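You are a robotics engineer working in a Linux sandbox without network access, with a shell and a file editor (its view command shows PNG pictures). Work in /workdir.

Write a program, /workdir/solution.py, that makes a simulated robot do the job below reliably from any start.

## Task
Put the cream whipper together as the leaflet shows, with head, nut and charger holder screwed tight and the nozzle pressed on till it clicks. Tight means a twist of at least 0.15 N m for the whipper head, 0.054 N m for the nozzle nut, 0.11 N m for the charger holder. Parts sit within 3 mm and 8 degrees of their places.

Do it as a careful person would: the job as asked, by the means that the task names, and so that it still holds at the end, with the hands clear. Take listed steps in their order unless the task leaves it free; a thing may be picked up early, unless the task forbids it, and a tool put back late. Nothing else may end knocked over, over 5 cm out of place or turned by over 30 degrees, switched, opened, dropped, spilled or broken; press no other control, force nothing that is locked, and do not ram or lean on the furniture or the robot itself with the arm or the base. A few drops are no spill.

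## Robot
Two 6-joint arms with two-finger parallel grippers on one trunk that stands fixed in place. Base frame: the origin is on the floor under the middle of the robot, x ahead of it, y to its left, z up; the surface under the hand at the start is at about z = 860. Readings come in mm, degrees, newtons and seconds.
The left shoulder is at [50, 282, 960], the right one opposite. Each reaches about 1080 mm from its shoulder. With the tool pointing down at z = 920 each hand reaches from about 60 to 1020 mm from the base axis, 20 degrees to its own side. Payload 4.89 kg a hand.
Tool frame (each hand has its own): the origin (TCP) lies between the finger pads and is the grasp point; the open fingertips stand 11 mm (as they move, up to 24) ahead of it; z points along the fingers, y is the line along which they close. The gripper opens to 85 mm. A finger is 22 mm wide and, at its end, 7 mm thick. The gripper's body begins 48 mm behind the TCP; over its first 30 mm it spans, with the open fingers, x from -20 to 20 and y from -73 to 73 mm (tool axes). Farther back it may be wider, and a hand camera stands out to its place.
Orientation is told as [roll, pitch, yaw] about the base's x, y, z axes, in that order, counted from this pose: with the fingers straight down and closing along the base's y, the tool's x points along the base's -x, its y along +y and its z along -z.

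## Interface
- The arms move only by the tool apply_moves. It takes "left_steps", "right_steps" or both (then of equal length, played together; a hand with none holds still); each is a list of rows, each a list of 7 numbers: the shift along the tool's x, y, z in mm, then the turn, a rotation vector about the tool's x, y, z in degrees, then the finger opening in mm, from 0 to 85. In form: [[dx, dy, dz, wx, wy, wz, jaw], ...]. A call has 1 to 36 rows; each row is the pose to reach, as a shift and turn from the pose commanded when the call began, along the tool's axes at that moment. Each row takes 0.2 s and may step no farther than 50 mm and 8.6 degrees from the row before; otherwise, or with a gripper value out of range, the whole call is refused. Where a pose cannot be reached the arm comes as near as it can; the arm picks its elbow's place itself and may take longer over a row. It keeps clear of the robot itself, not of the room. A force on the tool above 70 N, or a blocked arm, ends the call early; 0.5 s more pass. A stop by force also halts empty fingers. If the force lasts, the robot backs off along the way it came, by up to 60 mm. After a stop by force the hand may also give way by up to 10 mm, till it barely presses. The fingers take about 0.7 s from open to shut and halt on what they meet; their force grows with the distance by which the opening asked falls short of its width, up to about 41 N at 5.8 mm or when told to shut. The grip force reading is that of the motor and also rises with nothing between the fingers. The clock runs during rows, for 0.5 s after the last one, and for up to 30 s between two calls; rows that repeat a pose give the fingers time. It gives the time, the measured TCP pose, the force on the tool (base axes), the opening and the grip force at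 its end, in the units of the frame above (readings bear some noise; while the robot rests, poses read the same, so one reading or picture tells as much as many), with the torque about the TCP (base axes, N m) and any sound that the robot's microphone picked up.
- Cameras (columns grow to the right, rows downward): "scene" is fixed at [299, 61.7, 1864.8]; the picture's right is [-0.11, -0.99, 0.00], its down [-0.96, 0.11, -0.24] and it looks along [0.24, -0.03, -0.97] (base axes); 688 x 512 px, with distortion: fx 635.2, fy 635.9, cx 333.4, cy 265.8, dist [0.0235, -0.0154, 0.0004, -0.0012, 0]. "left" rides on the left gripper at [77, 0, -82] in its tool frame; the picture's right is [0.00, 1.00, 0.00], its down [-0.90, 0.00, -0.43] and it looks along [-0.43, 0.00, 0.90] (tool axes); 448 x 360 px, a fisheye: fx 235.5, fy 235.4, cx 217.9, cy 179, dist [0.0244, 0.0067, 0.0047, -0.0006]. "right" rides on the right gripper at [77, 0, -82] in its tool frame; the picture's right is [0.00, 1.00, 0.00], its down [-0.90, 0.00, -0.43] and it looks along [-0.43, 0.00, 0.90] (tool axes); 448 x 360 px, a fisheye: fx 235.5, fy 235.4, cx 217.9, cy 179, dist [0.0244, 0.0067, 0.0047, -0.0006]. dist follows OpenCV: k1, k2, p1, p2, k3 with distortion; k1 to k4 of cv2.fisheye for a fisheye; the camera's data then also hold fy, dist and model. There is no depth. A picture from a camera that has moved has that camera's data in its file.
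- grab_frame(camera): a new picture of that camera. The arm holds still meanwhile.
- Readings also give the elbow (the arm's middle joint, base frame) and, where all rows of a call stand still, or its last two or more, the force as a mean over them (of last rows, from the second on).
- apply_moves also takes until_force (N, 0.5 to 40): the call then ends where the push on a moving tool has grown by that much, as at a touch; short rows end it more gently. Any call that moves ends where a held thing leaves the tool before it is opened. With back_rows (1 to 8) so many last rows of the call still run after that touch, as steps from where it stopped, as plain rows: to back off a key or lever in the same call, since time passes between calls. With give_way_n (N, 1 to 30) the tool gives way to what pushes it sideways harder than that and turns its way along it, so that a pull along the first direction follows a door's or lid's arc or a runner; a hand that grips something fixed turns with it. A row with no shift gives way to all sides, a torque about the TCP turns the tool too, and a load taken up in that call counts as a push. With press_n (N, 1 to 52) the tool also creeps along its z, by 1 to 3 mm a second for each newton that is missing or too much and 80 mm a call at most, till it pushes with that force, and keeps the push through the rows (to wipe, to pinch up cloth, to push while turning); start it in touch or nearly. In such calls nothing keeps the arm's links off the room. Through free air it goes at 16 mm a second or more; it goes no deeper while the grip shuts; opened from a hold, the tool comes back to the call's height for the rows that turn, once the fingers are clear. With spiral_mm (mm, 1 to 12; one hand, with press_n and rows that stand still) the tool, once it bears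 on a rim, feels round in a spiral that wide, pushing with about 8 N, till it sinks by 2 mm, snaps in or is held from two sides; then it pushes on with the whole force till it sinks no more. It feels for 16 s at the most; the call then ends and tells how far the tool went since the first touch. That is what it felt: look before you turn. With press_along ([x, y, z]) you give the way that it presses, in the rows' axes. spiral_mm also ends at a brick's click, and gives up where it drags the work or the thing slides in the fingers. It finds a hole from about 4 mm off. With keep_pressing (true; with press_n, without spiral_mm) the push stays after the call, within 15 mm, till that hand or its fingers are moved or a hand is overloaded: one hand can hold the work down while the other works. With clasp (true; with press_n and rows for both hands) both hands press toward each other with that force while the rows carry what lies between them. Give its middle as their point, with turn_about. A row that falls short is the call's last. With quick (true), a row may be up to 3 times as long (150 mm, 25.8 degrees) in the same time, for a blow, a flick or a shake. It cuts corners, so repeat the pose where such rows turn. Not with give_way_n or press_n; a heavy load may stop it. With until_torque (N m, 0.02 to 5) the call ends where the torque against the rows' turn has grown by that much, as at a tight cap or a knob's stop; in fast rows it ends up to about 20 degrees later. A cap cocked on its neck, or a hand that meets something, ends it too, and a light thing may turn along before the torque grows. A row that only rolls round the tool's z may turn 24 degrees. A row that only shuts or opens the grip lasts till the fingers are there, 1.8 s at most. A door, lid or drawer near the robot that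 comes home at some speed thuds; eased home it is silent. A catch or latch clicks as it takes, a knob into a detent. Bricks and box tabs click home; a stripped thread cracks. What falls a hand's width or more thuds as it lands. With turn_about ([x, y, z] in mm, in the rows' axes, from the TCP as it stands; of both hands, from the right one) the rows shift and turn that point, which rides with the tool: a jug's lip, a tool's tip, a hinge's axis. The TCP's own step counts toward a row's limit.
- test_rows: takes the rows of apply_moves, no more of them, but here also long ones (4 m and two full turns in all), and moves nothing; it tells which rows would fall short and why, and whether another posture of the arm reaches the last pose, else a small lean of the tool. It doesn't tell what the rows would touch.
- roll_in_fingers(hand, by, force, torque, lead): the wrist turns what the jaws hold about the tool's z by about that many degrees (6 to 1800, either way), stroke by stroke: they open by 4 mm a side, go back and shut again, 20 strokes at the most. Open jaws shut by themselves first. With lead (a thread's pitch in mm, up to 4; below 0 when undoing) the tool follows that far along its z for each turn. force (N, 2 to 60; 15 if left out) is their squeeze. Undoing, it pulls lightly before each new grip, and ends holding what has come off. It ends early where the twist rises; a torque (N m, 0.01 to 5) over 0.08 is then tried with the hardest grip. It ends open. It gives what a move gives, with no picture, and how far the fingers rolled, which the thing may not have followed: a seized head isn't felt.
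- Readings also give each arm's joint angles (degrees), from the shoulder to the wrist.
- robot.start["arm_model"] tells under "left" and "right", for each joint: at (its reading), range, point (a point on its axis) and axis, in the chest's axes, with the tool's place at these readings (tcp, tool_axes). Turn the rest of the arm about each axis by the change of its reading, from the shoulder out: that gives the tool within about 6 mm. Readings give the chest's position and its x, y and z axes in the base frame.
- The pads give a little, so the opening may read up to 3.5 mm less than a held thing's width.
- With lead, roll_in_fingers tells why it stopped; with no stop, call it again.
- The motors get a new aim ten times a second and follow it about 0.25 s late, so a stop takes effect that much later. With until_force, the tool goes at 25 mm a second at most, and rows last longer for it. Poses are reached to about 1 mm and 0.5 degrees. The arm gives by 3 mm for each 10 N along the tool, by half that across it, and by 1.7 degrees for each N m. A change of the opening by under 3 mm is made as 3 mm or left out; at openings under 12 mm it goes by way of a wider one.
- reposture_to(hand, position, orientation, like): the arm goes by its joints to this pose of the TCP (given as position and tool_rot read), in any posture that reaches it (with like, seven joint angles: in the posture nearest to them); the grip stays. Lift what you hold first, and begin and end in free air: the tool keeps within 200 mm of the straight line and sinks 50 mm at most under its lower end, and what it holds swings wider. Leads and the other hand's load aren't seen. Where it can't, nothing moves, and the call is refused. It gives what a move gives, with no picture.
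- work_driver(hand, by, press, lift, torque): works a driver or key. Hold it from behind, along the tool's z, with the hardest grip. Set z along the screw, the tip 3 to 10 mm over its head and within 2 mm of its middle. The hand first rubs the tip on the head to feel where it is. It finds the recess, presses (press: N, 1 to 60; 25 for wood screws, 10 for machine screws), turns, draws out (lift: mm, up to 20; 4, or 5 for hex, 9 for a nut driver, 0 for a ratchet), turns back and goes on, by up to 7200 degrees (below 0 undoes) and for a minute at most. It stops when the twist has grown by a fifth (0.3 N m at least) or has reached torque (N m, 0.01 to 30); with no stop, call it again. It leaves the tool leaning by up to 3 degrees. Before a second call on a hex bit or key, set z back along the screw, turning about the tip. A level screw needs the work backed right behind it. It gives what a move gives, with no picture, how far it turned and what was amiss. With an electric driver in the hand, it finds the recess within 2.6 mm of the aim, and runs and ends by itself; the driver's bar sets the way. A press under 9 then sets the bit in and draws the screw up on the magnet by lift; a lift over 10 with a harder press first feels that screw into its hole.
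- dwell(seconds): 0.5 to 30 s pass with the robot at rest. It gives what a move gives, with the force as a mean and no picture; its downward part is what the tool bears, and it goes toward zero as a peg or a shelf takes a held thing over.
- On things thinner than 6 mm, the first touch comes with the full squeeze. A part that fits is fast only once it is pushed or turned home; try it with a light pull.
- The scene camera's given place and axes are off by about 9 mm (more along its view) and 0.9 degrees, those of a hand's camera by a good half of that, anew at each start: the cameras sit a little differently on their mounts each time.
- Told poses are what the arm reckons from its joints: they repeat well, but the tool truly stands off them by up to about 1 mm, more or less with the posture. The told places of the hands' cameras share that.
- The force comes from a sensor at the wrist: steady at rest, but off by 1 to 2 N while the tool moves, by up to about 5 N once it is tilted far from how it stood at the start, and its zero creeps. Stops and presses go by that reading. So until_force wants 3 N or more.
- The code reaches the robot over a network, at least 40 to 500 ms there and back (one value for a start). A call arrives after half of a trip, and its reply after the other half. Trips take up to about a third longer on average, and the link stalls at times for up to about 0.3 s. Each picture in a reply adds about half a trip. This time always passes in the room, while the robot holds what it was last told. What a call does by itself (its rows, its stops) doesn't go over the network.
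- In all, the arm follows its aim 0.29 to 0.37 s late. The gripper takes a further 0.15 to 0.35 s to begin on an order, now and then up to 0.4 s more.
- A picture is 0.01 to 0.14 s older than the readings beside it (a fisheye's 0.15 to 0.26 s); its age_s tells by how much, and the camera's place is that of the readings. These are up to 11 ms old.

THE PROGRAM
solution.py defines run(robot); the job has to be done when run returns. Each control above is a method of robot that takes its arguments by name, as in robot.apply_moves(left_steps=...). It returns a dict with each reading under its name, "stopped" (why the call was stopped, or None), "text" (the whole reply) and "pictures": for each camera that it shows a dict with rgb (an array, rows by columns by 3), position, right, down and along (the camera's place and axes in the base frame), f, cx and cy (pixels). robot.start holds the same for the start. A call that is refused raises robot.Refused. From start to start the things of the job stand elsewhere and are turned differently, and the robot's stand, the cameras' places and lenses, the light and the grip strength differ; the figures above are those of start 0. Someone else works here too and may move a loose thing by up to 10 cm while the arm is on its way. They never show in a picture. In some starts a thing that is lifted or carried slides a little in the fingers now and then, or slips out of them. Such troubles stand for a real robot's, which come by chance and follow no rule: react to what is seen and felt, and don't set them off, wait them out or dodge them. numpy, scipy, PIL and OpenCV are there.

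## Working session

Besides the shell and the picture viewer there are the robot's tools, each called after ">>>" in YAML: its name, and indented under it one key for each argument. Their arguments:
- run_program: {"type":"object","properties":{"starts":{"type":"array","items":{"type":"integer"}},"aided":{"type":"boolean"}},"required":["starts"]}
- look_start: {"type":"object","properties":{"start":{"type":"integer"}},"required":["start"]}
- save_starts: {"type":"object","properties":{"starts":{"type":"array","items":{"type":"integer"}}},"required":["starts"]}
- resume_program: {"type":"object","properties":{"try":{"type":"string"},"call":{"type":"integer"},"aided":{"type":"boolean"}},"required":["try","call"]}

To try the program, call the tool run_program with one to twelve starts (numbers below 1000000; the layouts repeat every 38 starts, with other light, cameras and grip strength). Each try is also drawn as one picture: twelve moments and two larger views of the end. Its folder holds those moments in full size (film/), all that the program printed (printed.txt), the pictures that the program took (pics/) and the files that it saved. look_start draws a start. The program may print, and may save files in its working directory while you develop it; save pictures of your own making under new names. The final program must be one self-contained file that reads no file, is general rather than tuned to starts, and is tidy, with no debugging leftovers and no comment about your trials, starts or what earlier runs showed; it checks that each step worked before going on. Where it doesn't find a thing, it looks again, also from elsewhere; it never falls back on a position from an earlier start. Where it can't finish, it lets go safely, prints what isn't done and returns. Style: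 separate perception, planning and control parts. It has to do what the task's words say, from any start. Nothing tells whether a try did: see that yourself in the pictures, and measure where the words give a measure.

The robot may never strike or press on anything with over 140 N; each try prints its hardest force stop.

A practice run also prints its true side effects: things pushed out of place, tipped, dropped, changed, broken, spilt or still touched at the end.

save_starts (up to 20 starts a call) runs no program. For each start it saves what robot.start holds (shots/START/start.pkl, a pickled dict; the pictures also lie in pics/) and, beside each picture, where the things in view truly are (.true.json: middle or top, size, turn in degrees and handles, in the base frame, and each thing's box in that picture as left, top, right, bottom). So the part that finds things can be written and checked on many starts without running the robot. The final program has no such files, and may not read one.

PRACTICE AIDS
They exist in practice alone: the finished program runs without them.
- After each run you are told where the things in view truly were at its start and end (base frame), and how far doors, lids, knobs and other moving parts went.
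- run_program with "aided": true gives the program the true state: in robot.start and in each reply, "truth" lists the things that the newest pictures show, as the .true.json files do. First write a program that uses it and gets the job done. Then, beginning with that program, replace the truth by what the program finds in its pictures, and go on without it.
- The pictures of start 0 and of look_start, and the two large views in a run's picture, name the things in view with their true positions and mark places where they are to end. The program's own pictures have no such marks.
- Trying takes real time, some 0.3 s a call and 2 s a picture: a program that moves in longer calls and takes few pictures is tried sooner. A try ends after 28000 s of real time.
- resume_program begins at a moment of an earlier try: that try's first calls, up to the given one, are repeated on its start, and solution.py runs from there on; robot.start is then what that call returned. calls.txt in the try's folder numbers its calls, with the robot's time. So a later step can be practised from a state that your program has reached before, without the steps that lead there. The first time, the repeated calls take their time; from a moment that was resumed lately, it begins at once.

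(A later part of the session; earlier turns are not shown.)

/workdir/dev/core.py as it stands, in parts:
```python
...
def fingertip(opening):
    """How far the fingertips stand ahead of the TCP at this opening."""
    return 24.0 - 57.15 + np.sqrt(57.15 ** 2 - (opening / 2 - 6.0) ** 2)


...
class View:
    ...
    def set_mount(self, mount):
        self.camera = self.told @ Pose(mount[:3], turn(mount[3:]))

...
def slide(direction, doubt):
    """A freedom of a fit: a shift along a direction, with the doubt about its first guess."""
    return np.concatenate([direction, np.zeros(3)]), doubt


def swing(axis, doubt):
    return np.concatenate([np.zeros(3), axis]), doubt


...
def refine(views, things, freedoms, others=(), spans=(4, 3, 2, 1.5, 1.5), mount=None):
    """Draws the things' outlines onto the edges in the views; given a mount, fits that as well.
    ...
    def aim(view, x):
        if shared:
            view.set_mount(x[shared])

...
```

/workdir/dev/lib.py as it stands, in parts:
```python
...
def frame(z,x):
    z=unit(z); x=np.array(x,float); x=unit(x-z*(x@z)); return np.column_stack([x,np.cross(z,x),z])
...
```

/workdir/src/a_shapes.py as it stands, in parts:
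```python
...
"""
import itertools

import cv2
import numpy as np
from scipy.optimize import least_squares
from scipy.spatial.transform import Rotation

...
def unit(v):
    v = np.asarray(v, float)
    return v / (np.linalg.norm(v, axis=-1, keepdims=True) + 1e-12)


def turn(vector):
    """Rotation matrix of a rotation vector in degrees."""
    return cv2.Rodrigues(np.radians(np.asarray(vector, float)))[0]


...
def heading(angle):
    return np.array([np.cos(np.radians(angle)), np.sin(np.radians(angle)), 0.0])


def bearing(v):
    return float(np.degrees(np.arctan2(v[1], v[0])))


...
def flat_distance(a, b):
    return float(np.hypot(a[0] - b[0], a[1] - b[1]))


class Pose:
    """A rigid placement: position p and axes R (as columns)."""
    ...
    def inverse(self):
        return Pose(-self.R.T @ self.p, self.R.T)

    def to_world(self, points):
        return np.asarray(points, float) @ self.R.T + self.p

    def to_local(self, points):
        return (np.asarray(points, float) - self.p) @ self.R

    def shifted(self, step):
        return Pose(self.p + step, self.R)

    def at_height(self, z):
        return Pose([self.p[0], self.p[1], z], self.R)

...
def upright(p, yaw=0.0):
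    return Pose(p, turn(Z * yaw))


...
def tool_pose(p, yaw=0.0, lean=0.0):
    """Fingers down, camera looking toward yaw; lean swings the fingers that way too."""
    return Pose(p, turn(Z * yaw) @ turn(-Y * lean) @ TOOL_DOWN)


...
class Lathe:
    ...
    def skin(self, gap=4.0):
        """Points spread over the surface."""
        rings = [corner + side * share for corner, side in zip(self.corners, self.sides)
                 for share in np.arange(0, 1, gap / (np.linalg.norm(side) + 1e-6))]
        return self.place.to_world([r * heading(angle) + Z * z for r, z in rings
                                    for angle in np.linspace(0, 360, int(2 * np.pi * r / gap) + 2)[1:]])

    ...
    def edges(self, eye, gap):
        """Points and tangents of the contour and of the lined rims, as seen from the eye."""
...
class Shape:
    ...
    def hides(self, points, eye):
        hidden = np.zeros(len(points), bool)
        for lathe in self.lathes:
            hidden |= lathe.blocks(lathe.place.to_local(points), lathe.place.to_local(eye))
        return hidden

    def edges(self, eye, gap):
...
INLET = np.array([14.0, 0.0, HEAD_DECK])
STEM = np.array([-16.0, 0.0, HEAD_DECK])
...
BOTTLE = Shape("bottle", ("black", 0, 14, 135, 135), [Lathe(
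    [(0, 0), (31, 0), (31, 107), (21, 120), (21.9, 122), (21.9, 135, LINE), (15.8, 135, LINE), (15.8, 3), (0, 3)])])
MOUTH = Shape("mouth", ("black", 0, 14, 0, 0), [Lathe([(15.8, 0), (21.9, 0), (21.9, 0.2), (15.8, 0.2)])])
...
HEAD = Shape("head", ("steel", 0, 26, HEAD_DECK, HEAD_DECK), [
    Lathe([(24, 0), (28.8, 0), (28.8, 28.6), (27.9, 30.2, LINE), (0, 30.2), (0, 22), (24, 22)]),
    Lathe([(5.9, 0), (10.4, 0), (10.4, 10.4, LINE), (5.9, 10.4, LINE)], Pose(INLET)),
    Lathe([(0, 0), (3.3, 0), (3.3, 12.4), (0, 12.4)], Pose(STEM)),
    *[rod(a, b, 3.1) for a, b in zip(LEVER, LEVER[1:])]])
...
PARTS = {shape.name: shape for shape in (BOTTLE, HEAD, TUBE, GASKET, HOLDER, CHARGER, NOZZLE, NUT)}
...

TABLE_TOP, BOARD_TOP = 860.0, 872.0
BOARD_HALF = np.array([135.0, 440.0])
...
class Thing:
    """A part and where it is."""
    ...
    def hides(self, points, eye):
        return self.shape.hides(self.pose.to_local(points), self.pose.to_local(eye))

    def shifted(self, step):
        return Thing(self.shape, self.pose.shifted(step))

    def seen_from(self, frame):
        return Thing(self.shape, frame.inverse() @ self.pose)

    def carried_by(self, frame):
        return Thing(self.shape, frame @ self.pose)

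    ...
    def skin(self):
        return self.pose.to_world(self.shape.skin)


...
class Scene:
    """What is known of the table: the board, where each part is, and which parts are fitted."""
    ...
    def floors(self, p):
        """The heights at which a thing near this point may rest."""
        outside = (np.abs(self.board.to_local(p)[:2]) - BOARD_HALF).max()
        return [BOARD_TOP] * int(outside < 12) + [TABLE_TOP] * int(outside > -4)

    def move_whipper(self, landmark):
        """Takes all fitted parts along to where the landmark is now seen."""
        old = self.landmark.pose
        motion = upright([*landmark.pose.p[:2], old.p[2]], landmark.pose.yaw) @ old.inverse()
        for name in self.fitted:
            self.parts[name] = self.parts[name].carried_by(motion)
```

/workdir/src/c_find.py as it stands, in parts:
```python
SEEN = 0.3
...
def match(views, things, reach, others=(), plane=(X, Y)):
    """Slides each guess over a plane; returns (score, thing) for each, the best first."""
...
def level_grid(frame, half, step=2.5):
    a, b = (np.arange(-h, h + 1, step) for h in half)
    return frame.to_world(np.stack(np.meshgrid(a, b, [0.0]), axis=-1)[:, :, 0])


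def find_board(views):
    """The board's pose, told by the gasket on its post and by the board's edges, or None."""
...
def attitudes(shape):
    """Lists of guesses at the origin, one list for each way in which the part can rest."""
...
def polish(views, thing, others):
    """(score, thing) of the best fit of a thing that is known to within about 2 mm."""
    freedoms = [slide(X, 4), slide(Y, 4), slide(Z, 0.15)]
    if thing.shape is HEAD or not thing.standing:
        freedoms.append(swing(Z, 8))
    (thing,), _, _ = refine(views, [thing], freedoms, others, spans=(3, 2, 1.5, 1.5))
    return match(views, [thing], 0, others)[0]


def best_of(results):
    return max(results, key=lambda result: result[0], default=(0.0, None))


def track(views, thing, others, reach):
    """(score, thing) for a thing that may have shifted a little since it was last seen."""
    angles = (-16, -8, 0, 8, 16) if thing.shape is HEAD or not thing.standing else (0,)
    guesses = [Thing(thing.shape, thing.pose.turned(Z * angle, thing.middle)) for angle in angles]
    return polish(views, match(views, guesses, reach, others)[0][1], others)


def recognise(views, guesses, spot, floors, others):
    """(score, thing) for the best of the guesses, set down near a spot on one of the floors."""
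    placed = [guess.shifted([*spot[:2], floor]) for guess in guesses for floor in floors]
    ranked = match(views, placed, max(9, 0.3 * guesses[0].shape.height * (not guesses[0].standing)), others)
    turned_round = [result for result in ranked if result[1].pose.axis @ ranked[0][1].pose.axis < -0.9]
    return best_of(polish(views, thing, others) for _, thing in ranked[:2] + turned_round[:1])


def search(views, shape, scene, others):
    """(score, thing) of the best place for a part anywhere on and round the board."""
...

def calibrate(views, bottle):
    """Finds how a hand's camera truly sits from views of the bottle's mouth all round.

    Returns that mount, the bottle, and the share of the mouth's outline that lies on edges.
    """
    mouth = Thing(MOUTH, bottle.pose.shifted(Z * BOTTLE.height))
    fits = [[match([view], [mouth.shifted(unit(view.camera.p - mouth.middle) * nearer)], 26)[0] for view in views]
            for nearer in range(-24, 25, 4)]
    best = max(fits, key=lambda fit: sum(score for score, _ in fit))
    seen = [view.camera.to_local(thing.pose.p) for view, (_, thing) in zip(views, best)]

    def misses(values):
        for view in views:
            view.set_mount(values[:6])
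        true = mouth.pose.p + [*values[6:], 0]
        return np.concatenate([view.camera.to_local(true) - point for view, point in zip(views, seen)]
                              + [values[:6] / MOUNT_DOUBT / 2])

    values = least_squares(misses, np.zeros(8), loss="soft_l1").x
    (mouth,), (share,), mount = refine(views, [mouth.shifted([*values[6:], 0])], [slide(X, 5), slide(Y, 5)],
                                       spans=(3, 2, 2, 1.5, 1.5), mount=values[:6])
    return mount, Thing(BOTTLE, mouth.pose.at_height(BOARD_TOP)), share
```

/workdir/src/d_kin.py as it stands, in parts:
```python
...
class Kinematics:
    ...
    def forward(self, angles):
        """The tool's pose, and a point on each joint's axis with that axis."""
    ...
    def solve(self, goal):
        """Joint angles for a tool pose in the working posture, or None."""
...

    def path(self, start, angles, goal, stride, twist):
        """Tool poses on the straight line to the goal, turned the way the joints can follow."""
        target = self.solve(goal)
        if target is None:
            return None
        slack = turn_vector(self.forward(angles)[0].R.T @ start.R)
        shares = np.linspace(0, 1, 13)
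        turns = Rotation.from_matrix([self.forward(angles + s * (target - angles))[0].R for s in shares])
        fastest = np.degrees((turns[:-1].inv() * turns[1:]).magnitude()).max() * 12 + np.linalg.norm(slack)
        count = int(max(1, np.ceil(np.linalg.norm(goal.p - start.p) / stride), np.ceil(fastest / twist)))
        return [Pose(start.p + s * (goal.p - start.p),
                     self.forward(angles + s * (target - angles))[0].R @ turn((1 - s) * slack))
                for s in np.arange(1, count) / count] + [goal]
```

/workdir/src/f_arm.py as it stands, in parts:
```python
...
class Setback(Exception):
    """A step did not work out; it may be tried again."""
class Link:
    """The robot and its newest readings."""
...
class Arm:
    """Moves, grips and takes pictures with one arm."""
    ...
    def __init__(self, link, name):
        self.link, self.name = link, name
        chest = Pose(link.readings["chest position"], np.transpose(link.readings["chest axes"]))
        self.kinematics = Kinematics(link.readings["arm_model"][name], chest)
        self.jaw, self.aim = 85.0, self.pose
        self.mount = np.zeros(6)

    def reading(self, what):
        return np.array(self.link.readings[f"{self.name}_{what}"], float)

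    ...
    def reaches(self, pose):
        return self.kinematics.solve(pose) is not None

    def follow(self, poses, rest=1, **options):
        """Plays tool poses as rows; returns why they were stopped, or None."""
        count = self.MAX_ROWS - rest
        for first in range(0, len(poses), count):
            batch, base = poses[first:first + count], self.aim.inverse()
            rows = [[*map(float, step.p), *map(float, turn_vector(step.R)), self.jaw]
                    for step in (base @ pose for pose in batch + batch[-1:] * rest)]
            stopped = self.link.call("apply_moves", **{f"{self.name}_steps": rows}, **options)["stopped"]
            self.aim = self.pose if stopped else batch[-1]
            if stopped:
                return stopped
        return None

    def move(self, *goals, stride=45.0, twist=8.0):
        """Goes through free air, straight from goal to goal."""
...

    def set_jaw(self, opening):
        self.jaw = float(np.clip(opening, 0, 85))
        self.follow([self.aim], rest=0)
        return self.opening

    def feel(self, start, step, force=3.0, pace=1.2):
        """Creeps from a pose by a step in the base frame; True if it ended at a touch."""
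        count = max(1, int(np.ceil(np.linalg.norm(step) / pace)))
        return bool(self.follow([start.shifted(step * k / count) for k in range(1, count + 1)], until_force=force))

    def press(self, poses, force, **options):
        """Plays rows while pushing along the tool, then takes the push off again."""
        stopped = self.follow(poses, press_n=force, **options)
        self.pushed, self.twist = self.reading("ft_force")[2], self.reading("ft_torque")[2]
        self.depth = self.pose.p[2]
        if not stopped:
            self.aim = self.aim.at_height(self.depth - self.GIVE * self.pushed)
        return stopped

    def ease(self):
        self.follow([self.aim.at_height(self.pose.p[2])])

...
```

```bash
cd /workdir && python3 - <<'E'
s=open('src/c_find.py').read()
s=s.replace('''    freedoms = [slide(X, 4), slide(Y, 4), slide(Z, 0.15)]
    if thing.shape is HEAD or not thing.standing:
        freedoms.append(swing(Z, 8))
    (thing,), _, _ = refine(views, [thing], freedoms, others, spans=(3, 2, 1.5, 1.5))
    return match(views, [thing], 0, others)[0]
''','''    freedoms = [slide(X, 4), slide(Y, 4), slide(Z, 0.3)]
    if thing.shape is HEAD or not thing.standing:
        freedoms.append(swing(Z, 8))
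    (fit,), _, _ = refine(views, [thing], freedoms, others, spans=(3, 2, 1.5, 1.5))
    return match(views, [fit], 0, others)[0][0], Thing(thing.shape, fit.pose.at_height(thing.pose.p[2]))
''')
s=s.replace('''def calibrate(''','''def gauge(views, thing, others, rise):
    """(score, thing) for a part near its seat that may sit too high, off centre or askew."""
    guesses = [thing.shifted(Z * height) for height in np.arange(0, rise, 1.5)]
    freedoms = [slide(X, 3), slide(Y, 3), slide(Z, 3), swing(X, 2), swing(Y, 2)]
    fits = [refine(views, [guess], freedoms + [swing(Z, 8)] * (thing.shape is HEAD), others)[0][0]
            for _, guess in match(views, guesses, 3, others)[:2]]
    return match(views, fits, 0, others)[0]


def check_hold(views, load):
    """(score, load) for the held part as the views show it, in the tool's frame."""
    results = []
    for view in views:
        held, (tool_x, tool_y, tool_z) = load.carried_by(view.tool), view.tool.R.T
        guesses = [Thing(held.shape, held.pose.turned(tool_y * angle, view.tool.p + tool_z * 16))
                   for angle in range(-20, 21, 5)]
        _, guess = match([view], guesses, 12, plane=(tool_z,))[0]
        (fit,), _, _ = refine([view], [guess], [slide(tool_x, 1), slide(tool_z, 3), swing(tool_y, 3)])
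        results.append((match([view], [fit], 0)[0][0], fit.seen_from(view.tool)))
    return best_of(results)


def calibrate(''')
s+='''

def adjust_mount(views, mount, scene):
    """Refines a mount, its lean above all, on the round parts that show sharp edges."""
    things = [Thing(MOUTH, scene.parts["bottle"].pose.shifted(Z * BOTTLE.height))]
    things += [scene.parts[name] for name in ("gasket", "tube") if name in scene.parts]
    others = [scene.parts[name] for name in ("head", "holder", "charger") if name in scene.parts]
    return refine(views, things, [slide(X, 5), slide(Y, 5)], others, mount=mount)[2]
'''
open('src/c_find.py','w').write(s)

s=open('src/a_shapes.py').read()
s=s.replace('import itertools\n','import itertools\nfrom collections import namedtuple\n')
s=s.replace('''TABLE_TOP, BOARD_TOP''','''# Where a part belongs: its foot in the frame of another part; how far above that it first
# bears on the other, and how far above it the two begin to overlap.
Seat = namedtuple("Seat", "base foot touch entry")
SEATS = {"tube": Seat("bottle", Z * 93, 0, 42),
         "gasket": Seat("bottle", Z * 136.6, 0, 9),
         "head": Seat("bottle", Z * 125, 8.5, 20),
         "nut": Seat("head", STEM, 7.5, 12.4),
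         "nozzle": Seat("head", STEM + Z * 16, 7, 8.5),
         "charger": Seat("head", INLET, 0, 10.4),
         "holder": Seat("head", INLET, 5.7, 65.3)}

# How a standing part is taken: the fingertips' height over its foot, the width in the jaws,
# their opening before and after, and how far off its axis they close.
Grip = namedtuple("Grip", "height width opening off_centre", defaults=[0])
GRIPS = {"tube": Grip(45, 28.3, 42),
         "gasket": Grip(0.7, 9.4, 20, 16.8),
         "head": Grip(8, 58, 72),
         "nut": Grip(7.5, 18.3, 29),
         "nozzle": Grip(14, 16.3, 29),
         "charger": Grip(38, 17.7, 29),
         "holder": Grip(57, 28, 40)}

# How a part is screwed: pitch, the push while it runs down, the twist that tells it is snug,
# the push and the twist that make it tight, the fingertips' least height over its seat,
# and the lift that clears its neighbours when the hand turns back.
Thread = namedtuple("Thread", "pitch press snug bear tight lowest lift")
THREADS = {"head": Thread(3, 12, 0.12, 15, 0.22, 8, 42),
           "nut": Thread(1, 5, 0.07, 10, 0.10, 11.5, 6),
           "holder": Thread(2, 10, 0.12, 14, 0.17, 57, 3)}

TABLE_TOP, BOARD_TOP''',1)
s=s.replace('''    def move_whipper(''','''    def home(self, name):
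        """A part as it stands when it is fitted."""
        return Thing(PARTS[name], self.parts[SEATS[name].base].pose @ Pose(SEATS[name].foot))

    def move_whipper(''')
open('src/a_shapes.py','w').write(s)
E
cat > src/e_plan.py <<'E'

CAMERA_AT = np.array([77.0, 0.0, -82.0])
ENOUGH_ROOM = 12.0
PICK_LEAN, STAND_LEAN = 30.0, -60.0
LYING_STATIONS = {"nut": (1.5, -2), "nozzle": (1.5, 5, -4), "charger": (22, 30), "holder": (20, 32, 42, 4)}

# A way to take a part; a transfer also has the tool pose in which the part is set down again.
Plan = namedtuple("Plan", "merit arm grasp release", defaults=[None])


def hand_boxes(opening):
    """Lowest and highest corners, in the tool's frame, of boxes round the gripper and its camera."""
    half, tip = opening / 2, fingertip(opening)
    finger = [[(-11, half, tip - 38), (11, half + 7.5, tip)],
              [(-14, half, tip - 45), (14, half + 19, tip - 28)]]
    knuckle, wide = min(73, half + 42), 63 + 0.14 * opening
    body = [[(-21, -knuckle, -50), (21, knuckle, tip - 45)], [(-22, -wide, -95), (22, wide, -50)],
            [(-40, -22, -160), (40, 22, -76)], [(-31, -35, -160), (31, 35, -76)],
            [CAMERA_AT - (55, 24, 45), CAMERA_AT + (25, 24, 22)]]
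    return np.sort(np.array([*finger, *np.multiply(finger, [1, -1, 1]), *body], float), axis=1)


def corners_of(boxes):
    return np.array([corner for box in boxes for corner in itertools.product(*box.T)])


def clearance(arm, tool, opening, obstacles, load=None):
    """The least gap between the arm, with what it holds, and the obstacles; very low if out of reach."""
    angles = arm.kinematics.solve(tool)
    if angles is None:
        return -1000.0
    boxes = hand_boxes(opening)
    gaps = [tool.to_world(corners_of(boxes[4:]))[:, 2].min() - BOARD_TOP]
    if load is not None:
        boxes = np.concatenate([boxes, [[load.skin.min(axis=0), load.skin.max(axis=0)]]])
    near = tool.to_local(obstacles)
    near = near[(np.abs(near - [0, 0, -40]) < 170).all(axis=1)]
    if len(near):
        gaps.append(np.maximum(boxes[:, None, 0] - near, near - boxes[:, None, 1]).max(axis=2).min())
    joints = arm.kinematics.forward(angles)[1]
    chain = [joints[2], joints[3], joints[4], joints[5] - tool.axis * 100, joints[5] - tool.axis * 30]
    links = np.vstack([np.linspace(a, b, 4) for a, b in zip(chain, chain[1:])])
    gaps += [cdist(links, obstacles[::3]).min() - 62, links[:, 2].min() - 62 - BOARD_TOP]
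    return float(min(gaps))


def way_up(tool):
    """The steepest direction in which the open fingers slide off a part."""
    closing = tool.R[:, 1]
    return unit(Z - closing * closing[2])


def access(arm, tool, opening, obstacles):
    """The least gap in a tool pose and on the way up from it, as far as it matters."""
    room = ENOUGH_ROOM
    for rise in (0, 25, 55, 90):
        room = min(room, clearance(arm, tool.shifted(way_up(tool) * rise), opening, obstacles))
        if room < -8:
            break
    return room


def ease_of(arm, tool):
    """A small bonus for poses near the arm's own side and the middle of its wrist's range."""
    angles = arm.kinematics.solve(tool)
    return 0.0 if angles is None else arm.side * tool.p[1] / 150 - (angles[5] / 150) ** 2


def route(arm, scene, goal):
    """Waypoints to a goal: up, across above everything in the way, and down."""
    start, obstacles, load = arm.aim, scene.obstacles(), arm.load
    far = flat_distance(start.p, goal.p) > 110
    hanging = np.vstack([corners_of(hand_boxes(arm.opening))] + ([] if load is None else [load.skin]))

    def raised(pose, z):
        heights = np.arange(max(z, pose.p[2]), pose.p[2] - 1e-6, -10)
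        return next((pose.at_height(h) for h in heights if arm.reaches(pose.at_height(h))), pose)

    def clear(pose):
        return (pose.to_world(hanging)[:, 2].min() > BOARD_TOP + (85 if far else 20)
                and clearance(arm, pose, arm.opening, obstacles, load) > (20 if far else 3))

    lowest = min(start.p[2], goal.p[2]) if far else max(start.p[2], goal.p[2])
    for z in np.arange(lowest, 1270, 12):
        up, over = raised(start, z), raised(goal, z)
        angles = arm.kinematics.solve(up)
        path = arm.kinematics.path(up, arm.angles if angles is None else angles, over, 25, 15)
        if path and all(clear(pose) for pose in path[:-1]):
            stops = [start, up, over, goal]
            return [b for a, b in zip(stops, stops[1:-1]) if np.linalg.norm(a.p - b.p) > 0.5 and
                    np.linalg.norm(b.p - goal.p) > 0.5] + [goal]
    raise Setback(f"the {arm.name} arm finds no free way")


def viewpoints(arm, scene, thing, count):
    """Tool poses that show a thing close up from different sides, past whatever the hand holds."""
    obstacles, others = scene.obstacles(), scene.others(thing.shape.name, *scene.fitted[1:], "post", "ring")
    others += [] if thing.shape.name in scene.fitted else [scene.parts[name] for name in scene.fitted[1:]]
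    face, top = thing.pose.to_world(thing.shape.face), thing.skin[:, 2].max()
    hang, back = (0, 0) if arm.load is None else (arm.load.skin[:, 2].max() - 12, 45)
    best = (0, [])
    for rise in (35, 55, 80, 110, 145, 185):
        good = []
        for yaw in range(0, 360, 30):
            tool = tool_pose([*thing.middle[:2], top + hang + rise], yaw).shifted(heading(yaw) * back)
            hidden = np.any([other.hides(face, tool.to_world(CAMERA_AT)) for other in others], axis=0)
            if hidden.mean() < 0.2 and clearance(arm, tool, arm.opening, obstacles, arm.load) > 10:
                good.append((arm.kinematics.solve(tool)[5], tool))
        for choice in itertools.combinations(sorted(good, key=lambda entry: entry[0]), count):
            rolls = np.array([roll for roll, _ in choice])
            spread = min(np.diff(rolls).min(), 360 - np.ptp(rolls), 118) - np.abs(rolls).max() / 30
            best = max(best, (spread, choice), key=lambda entry: entry[0])
        if best[0] > 80:
            break
    if not best[1]:
        raise Setback(f"the {arm.name} camera gets no view of the {thing.shape.name}")
    choice = sorted(best[1], key=lambda entry: entry[0], reverse=bool(arm.angles[5] > 0))
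    return [tool for _, tool in choice]


def standing_grasp(thing, yaw, lean=0.0, height=None):
    grip, tool = GRIPS[thing.shape.name], tool_pose([0, 0, 0], yaw, lean)
    tips = thing.pose.p + Z * (grip.height if height is None else height)
    return tool.shifted(tips - tool.axis * fingertip(grip.width) + tool.R[:, 1] * grip.off_centre)


def lying_grasp(thing, station, lean, roll, facing=-1):
    """Jaws across a lying part, their leading corner that far from its foot, rolled about its axis."""
    axis, radius, grip = thing.pose.axis, thing.shape.radius, GRIPS[thing.shape.name]
    tool = tool_pose([0, 0, 0], bearing(facing * axis), lean).turned(axis * roll, np.zeros(3))
    tips = tool.to_world([(x, y, fingertip(grip.width)) for x in (-11, 11) for y in (-1, 1)] *
                         np.array([1, grip.opening / 2 + 7, 1]))
    up = way_up(tool)
    rise = (max(1.3, radius - 9) - radius - tips[:, 2].min()) / up[2]
    return tool.shifted(thing.pose.p + axis * (station - (tips @ axis).min()) + up * rise)


def with_lever(thing, obstacles):
    """The obstacles, and what stands out from the part itself."""
    outside = np.hypot(*thing.shape.skin[:, :2].T) > thing.shape.radius + 1
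    return np.vstack([obstacles, thing.skin[outside]])


def plan_pick(arms, scene, name):
    """The best way to take a standing part such that the same arm can also fit it."""
    thing, plans = scene.parts[name], []
    obstacles, above = with_lever(thing, scene.obstacles(name)), scene.home(name).shifted(Z * (SEATS[name].entry + 20))
    for arm in arms:
        if not any(arm.reaches(standing_grasp(above, yaw)) for yaw in (0, 90)):
            continue
        for lean in (0, 15, -15, 28, -28) if name == "charger" else (0,):
            for yaw in range(0, 360, 10):
                grasp = standing_grasp(thing, yaw, lean)
                room = access(arm, grasp, GRIPS[name].opening, obstacles)
                plans.append(Plan(room + ease_of(arm, grasp) + arm.side * above.pose.p[1] / 150 - abs(lean) / 5,
                                  arm, grasp))
            if max(plan.merit for plan in plans) > 8:
                break
    return best_plan(plans, name)


def best_plan(plans, name):
    plan = max(plans, key=lambda plan: plan.merit, default=None)
    if plan is None or plan.merit < -8:
        raise Setback(f"no hand gets at the {name}")
    return plan


def free_spots(scene, name, near):
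    """Places on the board with room all round, the handiest first."""
    grid = level_grid(scene.board, (90, 360), 30).reshape(-1, 3)
    room = cdist(grid[:, :2], np.vstack([thing.skin for thing in scene.others(name)])[::3, :2]).min(axis=1)
    from_whipper = np.linalg.norm(grid - scene.parts["bottle"].pose.p, axis=1)
    cost = (np.linalg.norm(grid - near, axis=1) / 2 + np.abs(from_whipper - 190) + 4 * np.maximum(0, 85 - room)
            + 2 * np.maximum(0, np.abs(scene.board.to_local(grid)[:, 0] + 15) - 45))
    return [grid[i] for i in np.argsort(cost) if room[i] > 45][:20]


def plan_set_down(arm, scene, load, near):
    """A tool pose that stands the held part on a free spot, or None."""
    name, obstacles = load.shape.name, scene.obstacles(load.shape.name)
    for spot in free_spots(scene, name, near):
        poses = [upright(spot, yaw) @ load.pose.inverse() for yaw in range(0, 360, 15)]
        poses = [pose for pose in poses if arm.reaches(pose.shifted(Z * 150)) and arm.reaches(pose)]
        for pose in sorted(poses, key=lambda pose: -arm.kinematics.slack(pose))[:6]:
            if access(arm, pose, GRIPS[name].opening, obstacles) > 8:
                return pose
    return None


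def plan_erect(arms, scene, thing):
    """A transfer that takes a lying part with a leaning hand and stands it up, or None."""
    name, obstacles = thing.shape.name, scene.obstacles(thing.shape.name)
    plans = []
    for arm, (rank, station), roll in itertools.product(arms, enumerate(LYING_STATIONS[name]), (0, 10, -10)):
        if station > 0 and station < 35:
            grasp = lying_grasp(thing, station, PICK_LEAN, roll)
            room = access(arm, grasp, GRIPS[name].opening, obstacles)
            if room > 3:
                plans.append(Plan(room + ease_of(arm, grasp) - rank - abs(roll) / 2, arm, grasp))
    for plan in sorted(plans, key=lambda plan: -plan.merit)[:4]:
        release = plan_set_down(plan.arm, scene, thing.seen_from(plan.grasp), thing.middle)
        if release is not None:
            return plan._replace(release=release)
    return None


def plan_relay(arms, scene, thing):
    """A transfer that lays a badly placed part down where it can be stood up."""
    name, obstacles = thing.shape.name, scene.obstacles(thing.shape.name)
    plans = []
    for arm, (rank, station), facing, lean, roll in itertools.product(
            arms, enumerate(LYING_STATIONS[name]), (1, -1), (0, 20, -20), (0, 12, -12)):
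        grasp = lying_grasp(thing, station, lean, roll, facing)
        room = access(arm, grasp, GRIPS[name].opening, obstacles)
        plans.append(Plan(room + ease_of(arm, grasp) / 2 - rank / 2 - abs(roll) / 4 - abs(lean) / 15, arm, grasp))
    plan = best_plan(plans, name)
    for spot in free_spots(scene, name, thing.middle):
        for azimuth in scene.board.yaw + np.array([0, 45, -45, 90, -90, 135, -135]):
            laid = Thing(thing.shape, thing.pose.turned(Z * (azimuth - bearing(thing.pose.axis)), thing.middle))
            laid = laid.shifted(spot + Z * thing.shape.radius - thing.middle)
            release = laid.pose @ thing.pose.inverse() @ plan.grasp
            if access(plan.arm, release, GRIPS[name].opening, obstacles) > 8 and plan_erect(arms, scene, laid):
                return plan._replace(release=release)
    raise Setback(f"there is no room to turn the {name}")


def plan_insertion(arm, scene, name):
    """The tool pose with the held part on its seat, the wrist wound back if it is to be screwed."""
    obstacles, home, plans = scene.obstacles(), scene.home(name).pose, []
    for yaw in range(0, 360, 5 if name in THREADS else 15):
        tool = upright(home.p, yaw) @ arm.load.pose.inverse()
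        if arm.reaches(tool.shifted(Z * (SEATS[name].entry + 6))) and arm.reaches(tool):
            if name in THREADS:
                merit = arm.stroke(arm.kinematics.solve(tool))
            else:
                merit = access(arm, tool, GRIPS[name].opening, obstacles) + ease_of(arm, tool) + 100
            plans.append(Plan(merit, arm, tool))
    return best_plan(plans, name).grasp


def plan_regrip(arm, scene, name):
    """The grasp on a part that sits on its seat which leaves the longest stroke."""
    thing, plans = scene.parts[name], []
    obstacles, height = with_lever(thing, scene.obstacles(name)), GRIPS[name].height
    if name in THREADS:
        height = max(height, THREADS[name].lowest + scene.home(name).pose.p[2] - thing.pose.p[2])
    for yaw in range(0, 360, 5):
        grasp = standing_grasp(thing, yaw, height=height)
        angles = arm.kinematics.solve(grasp)
        if angles is not None and arm.stroke(angles) > 150:
            room = clearance(arm, grasp, GRIPS[name].opening, obstacles)
            plans.append(Plan(arm.stroke(angles) + 60 * min(room - (7 if name == "head" else 1), 0) + 300, arm, grasp))
    return best_plan(plans, name).grasp

E
python3 - <<'E'
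s=open('/workdir/src/a_shapes.py').read()
s=s.replace('from scipy.spatial.transform','from scipy.spatial.distance import cdist\nfrom scipy.spatial.transform')
open('/workdir/src/a_shapes.py','w').write(s)
s=open('/workdir/src/d_kin.py').read()
s=s.replace('''    def path(self''','''    def slack(self, goal):
        """How far the joints stay from their limits and from a stretched wrist in a reachable pose."""
        angles = self.solve(goal)
        return min((angles - self.limits[:, 0]).min(), (self.limits[:, 1] - angles).min(), 80 - abs(angles[4] - 90))

    def path(self''')
open('/workdir/src/d_kin.py','w').write(s)
s=open('/workdir/src/f_arm.py').read()
s=s.replace('''        self.link, self.name = link, name
''','''        self.link, self.name, self.side = link, name, 1 if name == "left" else -1
''')
s=s.replace("self.mount = np.zeros(6)\n","self.mount, self.load = np.zeros(6), None\n")
s=s.replace('''    def follow(self''','''    def stroke(self, angles):
        """How far the wrist can still turn clockwise from these joint angles."""
        return 169.0 + self.side * angles[5]

    def follow(self''')
s=s.replace('''    def set_jaw(''','''    def rolled(self, angle, pace):
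        """Poses that roll the tool clockwise about its own axis."""
        count = max(1, int(np.ceil(abs(angle) / pace)))
        return [self.aim @ Pose(R=turn(Z * angle * k / count)) for k in range(1, count + 1)]

    def roll_toward(self, goal):
        angle = self.stroke(self.angles) - self.stroke(self.kinematics.solve(goal))
        if self.follow(self.rolled(angle, 23)):
            raise Setback(f"the {self.name} wrist was held up")

    def set_jaw(''')
open('/workdir/src/f_arm.py','w').write(s)
E
cat > src/g_job.py <<'E'

class Cell:
    """Both arms at the table: gets them about and keeps the scene up to date by looking."""

    PARK = np.array([330.0, 450.0, 1200.0])
    STATIONS = (330, 200, 65)

    def __init__(self, robot):
        self.link = Link(robot)
        self.arms = [Arm(self.link, "left"), Arm(self.link, "right")]
        self.scene = None

    def park(self, arm):
        place = tool_pose(self.PARK * [1, arm.side, 1])
        if np.linalg.norm(arm.aim.p - place.p) > 20:
            arm.move(*([place] if self.scene is None else route(arm, self.scene, place)))

    def go(self, arm, goal):
        for other in self.arms:
            if other is not arm:
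                self.park(other)
        arm.move(*route(arm, self.scene, goal))

    def nearest_arm(self, p):
        return self.arms[0 if p[1] > 0 else 1]

    def views_from(self, arm, poses):
        views = []
        for pose in poses:
            self.go(arm, pose)
            views.append(arm.view())
        return views

    def find_table(self):
        """Finds the board from where the hands are, else from other places high above the table."""
        for x, y in [(None, None), (480, 260), (380, 300), (600, 220)]:
            if x is not None:
                for arm in self.arms:
                    arm.move(tool_pose([x, arm.side * y, 1210]))
            board = find_board([arm.view() for arm in self.arms])
            if board is not None:
                self.scene = Scene(board)
                return
        raise Setback("the board with the gasket on its post is not to be seen")

    def sweep(self, arm, across=-25):
        """Views of the arm's own half of the board."""
        board, height = self.scene.board, self.scene.top + 65 - BOARD_TOP
        poses = [tool_pose(board.to_world([across, arm.side * y, height]), board.yaw) for y in self.STATIONS]
        return self.views_from(arm, [pose for pose in poses if arm.reaches(pose)])

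    def set_up(self):
        """Finds the bottle, learns how both cameras sit from it, and finds the parts."""
        scene = self.scene
        for across in (-25, 15, -60):
            views = {arm: self.sweep(arm, across) for arm in self.arms}
            _, bottle = best_of(search(views[arm], BOTTLE, scene, []) for arm in self.arms)
            if bottle is not None and all(self.learn_mount(arm, bottle, views[arm]) for arm in self.arms[::-1]):
                break
        else:
            raise Setback("the bottle is not to be seen")
        self.update([view for arm in self.arms for view in views[arm]])
        for arm in self.arms:
            arm.mount = adjust_mount(views[arm], arm.mount, scene)

    def learn_mount(self, arm, bottle, views):
        """Calibrates a camera over the bottle and adds the views taken for it; False if no bottle is there."""
        bottle = self.scene.parts.get("bottle", bottle)
        above = bottle.pose.p + Z * (BOTTLE.height + 40)
        middle = -arm.side * arm.kinematics.solve(tool_pose(above))[5]
        close = self.views_from(arm, [tool_pose(above, middle + yaw) for yaw in (-120, 0, 120)])
        mount, bottle, share = calibrate(close, bottle)
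        if share < 0.55:
            self.scene.parts.pop("bottle", None)
            return False
        arm.mount, self.scene.parts["bottle"] = mount, bottle
        views += close
        for view in views:
            view.set_mount(mount)
        return True

    def update(self, views):
        """Brings the scene in line with views of the whole board."""
        scene = self.scene
        score, landmark = self.spot_whipper(views)
        if score > SEEN:
            scene.move_whipper(landmark)
        known = scene.fixtures + [scene.parts[name] for name in scene.fitted]
        for name, shape in PARTS.items():
            if name not in scene.fitted:
                score, thing = search(views, shape, scene, known)
                scene.parts.pop(name, None)
                if score > SEEN:
                    scene.parts[name] = thing
                    known.append(thing)

    def spot_whipper(self, views):
        scene = self.scene
        landmark = scene.landmark
        score, seen = track(views, landmark, scene.others(*scene.fitted), 8)
        if score < SEEN + 0.1:
            score, seen = best_of([(score, seen), search(views, landmark.shape, scene, [], landmark.pose.p[2])])
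        return score, seen

    def survey(self, across=-25):
        self.update([view for arm in self.arms for view in self.sweep(arm, across)])

    def look_at_part(self, arm, name):
        """Measures a loose part close up."""
        scene, thing = self.scene, self.scene.parts[name]
        views = self.views_from(arm, viewpoints(arm, scene, thing, 2 if thing.standing else 3))
        score, seen = best_of(recognise(views, guesses, thing.middle, scene.floors(thing.middle), scene.others(name))
                              for guesses in attitudes(thing.shape))
        if score < SEEN:
            raise Lost(f"the {name} is no longer where it was")
        scene.parts[name] = seen

    def look_at_whipper(self, arm):
        """Measures the whipper close up; returns the views."""
        scene = self.scene
        for _ in range(3):
            landmark = scene.landmark
            views = self.views_from(arm, viewpoints(arm, scene, landmark, 2))
            on_top = scene.fitted[scene.fitted.index(landmark.shape.name) + 1:]
            score, seen = self.spot_whipper(views)
            if score < SEEN:
                break
            scene.move_whipper(seen)
            if flat_distance(seen.pose.p, landmark.pose.p) < 12:
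                scene.move_whipper(polish(views, scene.landmark, [scene.parts[name] for name in on_top])[1])
                return views
        raise Lost("the whipper is no longer where it was")


class Job:
    """Fits the parts one by one, checks each, and tries again where a step goes wrong."""

    TRIES = 7

    def __init__(self, cell):
        self.cell, self.arm, self.offered = cell, cell.arms[0], set()

    @property
    def scene(self):
        return self.cell.scene

    def fit(self, name):
        lost = False
        for attempt in range(self.TRIES):
            try:
                if name in self.offered and self.find_on_seat(name):
                    self.resume(name)
                else:
                    if lost or name not in self.scene.parts:
                        self.cell.survey((-25, 15, -60)[attempt % 3])
                    lost = False
                    self.fetch(name)
                    self.insert(name)
                    self.secure(name)
                self.confirm(name)
                return
            except Setback as setback:
                print(f"{name}: {setback}")
                lost = isinstance(setback, Lost)
                self.free_hand()
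        raise Setback(f"the {name} could not be fitted")

    def fetch(self, name):
        """Stands the part up if it lies, and takes it from above."""
        cell, scene, measured_by = self.cell, self.scene, None
        for _ in range(8):
            if name not in scene.parts:
                raise Lost(f"the {name} is not to be seen")
            thing = scene.parts[name]
            if thing.standing:
                plan = plan_pick(cell.arms, scene, name)
            else:
                plan = plan_erect(cell.arms, scene, thing) or plan_relay(cell.arms, scene, thing)
            if plan.arm is not measured_by:
                self.arm = measured_by = plan.arm
                self.arm.set_jaw(max(GRIPS[name].opening, 50))
                cell.look_at_part(self.arm, name)
                continue
            self.take(name, plan.grasp)
            if plan.release is None:
                return
            self.set_down(plan.release)
            measured_by = None
        raise Setback(f"the {name} does not come to stand")

    def take(self, name, grasp):
        arm, thing, grip = self.arm, self.scene.parts[name], GRIPS[name]
        drop = way_up(grasp) * (thing.skin[:, 2].max() + 8 - grasp.to_world(Z * fingertip(grip.opening))[2] + 6)
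        arm.set_jaw(grip.opening)
        self.cell.go(arm, grasp.shifted(drop))
        if arm.feel(grasp.shifted(drop), -drop, force=6, pace=4):
            raise Setback("the fingers met something on the way down")
        score, seen = track([arm.view()], thing, self.scene.others(name), 6)
        if score < SEEN - 0.08:
            raise Lost(f"the {name} is not between the fingers")
        if flat_distance(seen.middle, thing.middle) > 2.5:
            self.scene.parts[name] = seen
            raise Setback(f"the {name} has shifted")
        self.close_on(name)

    def close_on(self, name):
        arm, grip = self.arm, GRIPS[name]
        if abs(arm.set_jaw(0) - grip.width) > 2.5:
            raise Setback(f"the jaws did not close on the {name} as they should")
        load = self.scene.parts.pop(name).seen_from(arm.pose)
        held = load.pose.to_world(Z * (load.pose.to_local(Z * 16)[2]))
        arm.load = load.shifted(-Y * (held[1] + grip.off_centre))

    def let_go(self, opening=None):
        """Opens the jaws and enters the part in the scene where it was held."""
        arm, name = self.arm, self.arm.load.shape.name
        self.scene.parts[name], arm.load = arm.load.carried_by(arm.pose), None
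        arm.ease()
        arm.set_jaw(opening or GRIPS[name].opening)

    def withdraw(self, height):
        arm = self.arm
        goal = arm.aim.shifted(way_up(arm.aim) * height)
        arm.follow([arm.aim.shifted((goal.p - arm.aim.p) * share) for share in (0.1, 0.3, 0.6, 1)])

    def set_down(self, release):
        arm, name = self.arm, self.arm.load.shape.name
        self.withdraw(20)
        self.cell.go(arm, release.shifted(Z * 12))
        self.check_width()
        arm.feel(release.shifted(Z * 12), -Z * 17)
        self.let_go()
        self.withdraw(self.scene.parts[name].skin[:, 2].max() - BOARD_TOP + 15)

    def check_width(self):
        name = self.arm.load.shape.name
        if self.arm.opening < GRIPS[name].width - 3.5:
            raise Lost(f"the {name} has slipped out")

    def insert(self, name):
        """Carries the held part to its seat and lowers it until it bears."""
        arm, seat = self.arm, SEATS[name]
        self.withdraw(20)
        views = self.cell.look_at_whipper(arm)
        self.check_width()
        score, load = check_hold(views, arm.load)
        seated = plan_insertion(arm, self.scene, name)
        start = seated.shifted(Z * (seat.entry + 6))
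        self.cell.go(arm, start)
        self.check_width()
        self.offered.add(name)
        if name == "gasket":
            arm.move(seated.shifted(Z * seat.entry))
            return
        touched = arm.feel(start, -Z * (seat.entry + 6 - seat.touch + 5))
        height = arm.pose.p[2] - seated.p[2]
        if not touched or abs(height - seat.touch) > 3.5:
            raise Setback(f"the {name} does not go onto its seat")

    def secure(self, name):
        if name in THREADS:
            self.screw(name)
        elif name == "nozzle":
            self.snap_on()
        self.let_go(16 if name == "gasket" else None)
        self.withdraw(45 if name == "head" else 30)

    def screw(self, name):
        arm, thread = self.arm, THREADS[name]
        for _ in range(int(SEATS[name].touch / thread.pitch * 2) + 6):
            before, stroke = arm.stroke(arm.angles), arm.stroke(arm.angles) - 2
            stopped = arm.press(arm.rolled(stroke, 12), thread.press, until_torque=thread.snug)
            self.check_width()
            turned, foot = before - arm.stroke(arm.angles), self.foot
            self.let_go()
            self.foot = max(foot - thread.pitch * turned / 360, self.scene.home(name).pose.p[2])
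            self.scene.parts[name].pose.p[2] = self.foot
            self.withdraw(thread.lift)
            zero = self.regrip(name)
            if stopped and self.tighten(thread, zero):
                return
        raise Setback(f"the {name} does not come tight")

    def regrip(self, name):
        """Takes hold of a seated part with the wrist wound back; returns the torque sensor's zero."""
        arm = self.arm
        grasp = plan_regrip(arm, self.scene, name)
        arm.roll_toward(grasp)
        above = grasp.at_height(arm.aim.p[2])
        if arm.feel(above, grasp.p - above.p, force=6, pace=4):
            raise Setback("the fingers met something on the way down")
        zero = arm.reading("ft_torque")[2]
        self.close_on(name)
        return zero

    def tighten(self, thread, zero):
        arm = self.arm
        for _ in range(9):
            arm.press(arm.rolled(3, 3), thread.bear)
            if arm.twist - zero > thread.tight:
                return True
        return False

    def snap_on(self):
        arm = self.arm
        for force in (28, 36):
            arm.press([arm.aim] * 6, force)
            if "snap" in self.cell.link.readings["text"]:
                return
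        raise Setback("the nozzle does not click")

    def find_on_seat(self, name):
        """Looks whether the part sits on the whipper; if so, enters it in the scene as it is seen."""
        scene = self.scene
        believed = scene.parts.pop(name, None)
        if believed is not None:
            scene.parts[name] = believed
        views = self.cell.look_at_whipper(self.arm)
        home = scene.home(name)
        if name == "head" and believed is not None:
            home = Thing(HEAD, upright(home.pose.p, believed.pose.yaw))
        others = [] if name == "head" else [scene.parts[other] for other in scene.fitted[1:] if other != "charger"]
        score, seen = gauge(views, home, others, SEATS[name].entry if name != "holder" else 14)
        if score > SEEN:
            scene.parts[name] = seen
        return score > SEEN

    def resume(self, name):
        raise Setback("resume")

    def confirm(self, name):
        scene = self.scene
        if not self.find_on_seat(name):
            scene.parts.pop(name, None)
            raise Lost(f"the {name} is not on the whipper")
        seen, home = scene.parts[name], scene.home(name)
        scene.parts[name] = Thing(seen.shape, upright([*seen.pose.p[:2], home.pose.p[2]], seen.pose.yaw)) if name == "head" else home
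        scene.fitted.append(name)

    def free_hand(self):
        arm = self.arm
        if arm.load is not None:
            self.let_go()
        elif arm.jaw < 10:
            arm.set_jaw(arm.opening + 12)
        self.withdraw(50)


def run(robot):
    cell = Cell(robot)
    try:
        cell.find_table()
        cell.set_up()
        job = Job(cell)
        for name in SEATS:
            job.fit(name)
    except Setback as setback:
        print(setback)
    for arm in cell.arms:
        cell.park(arm)
E
```

```text
(no output)
```

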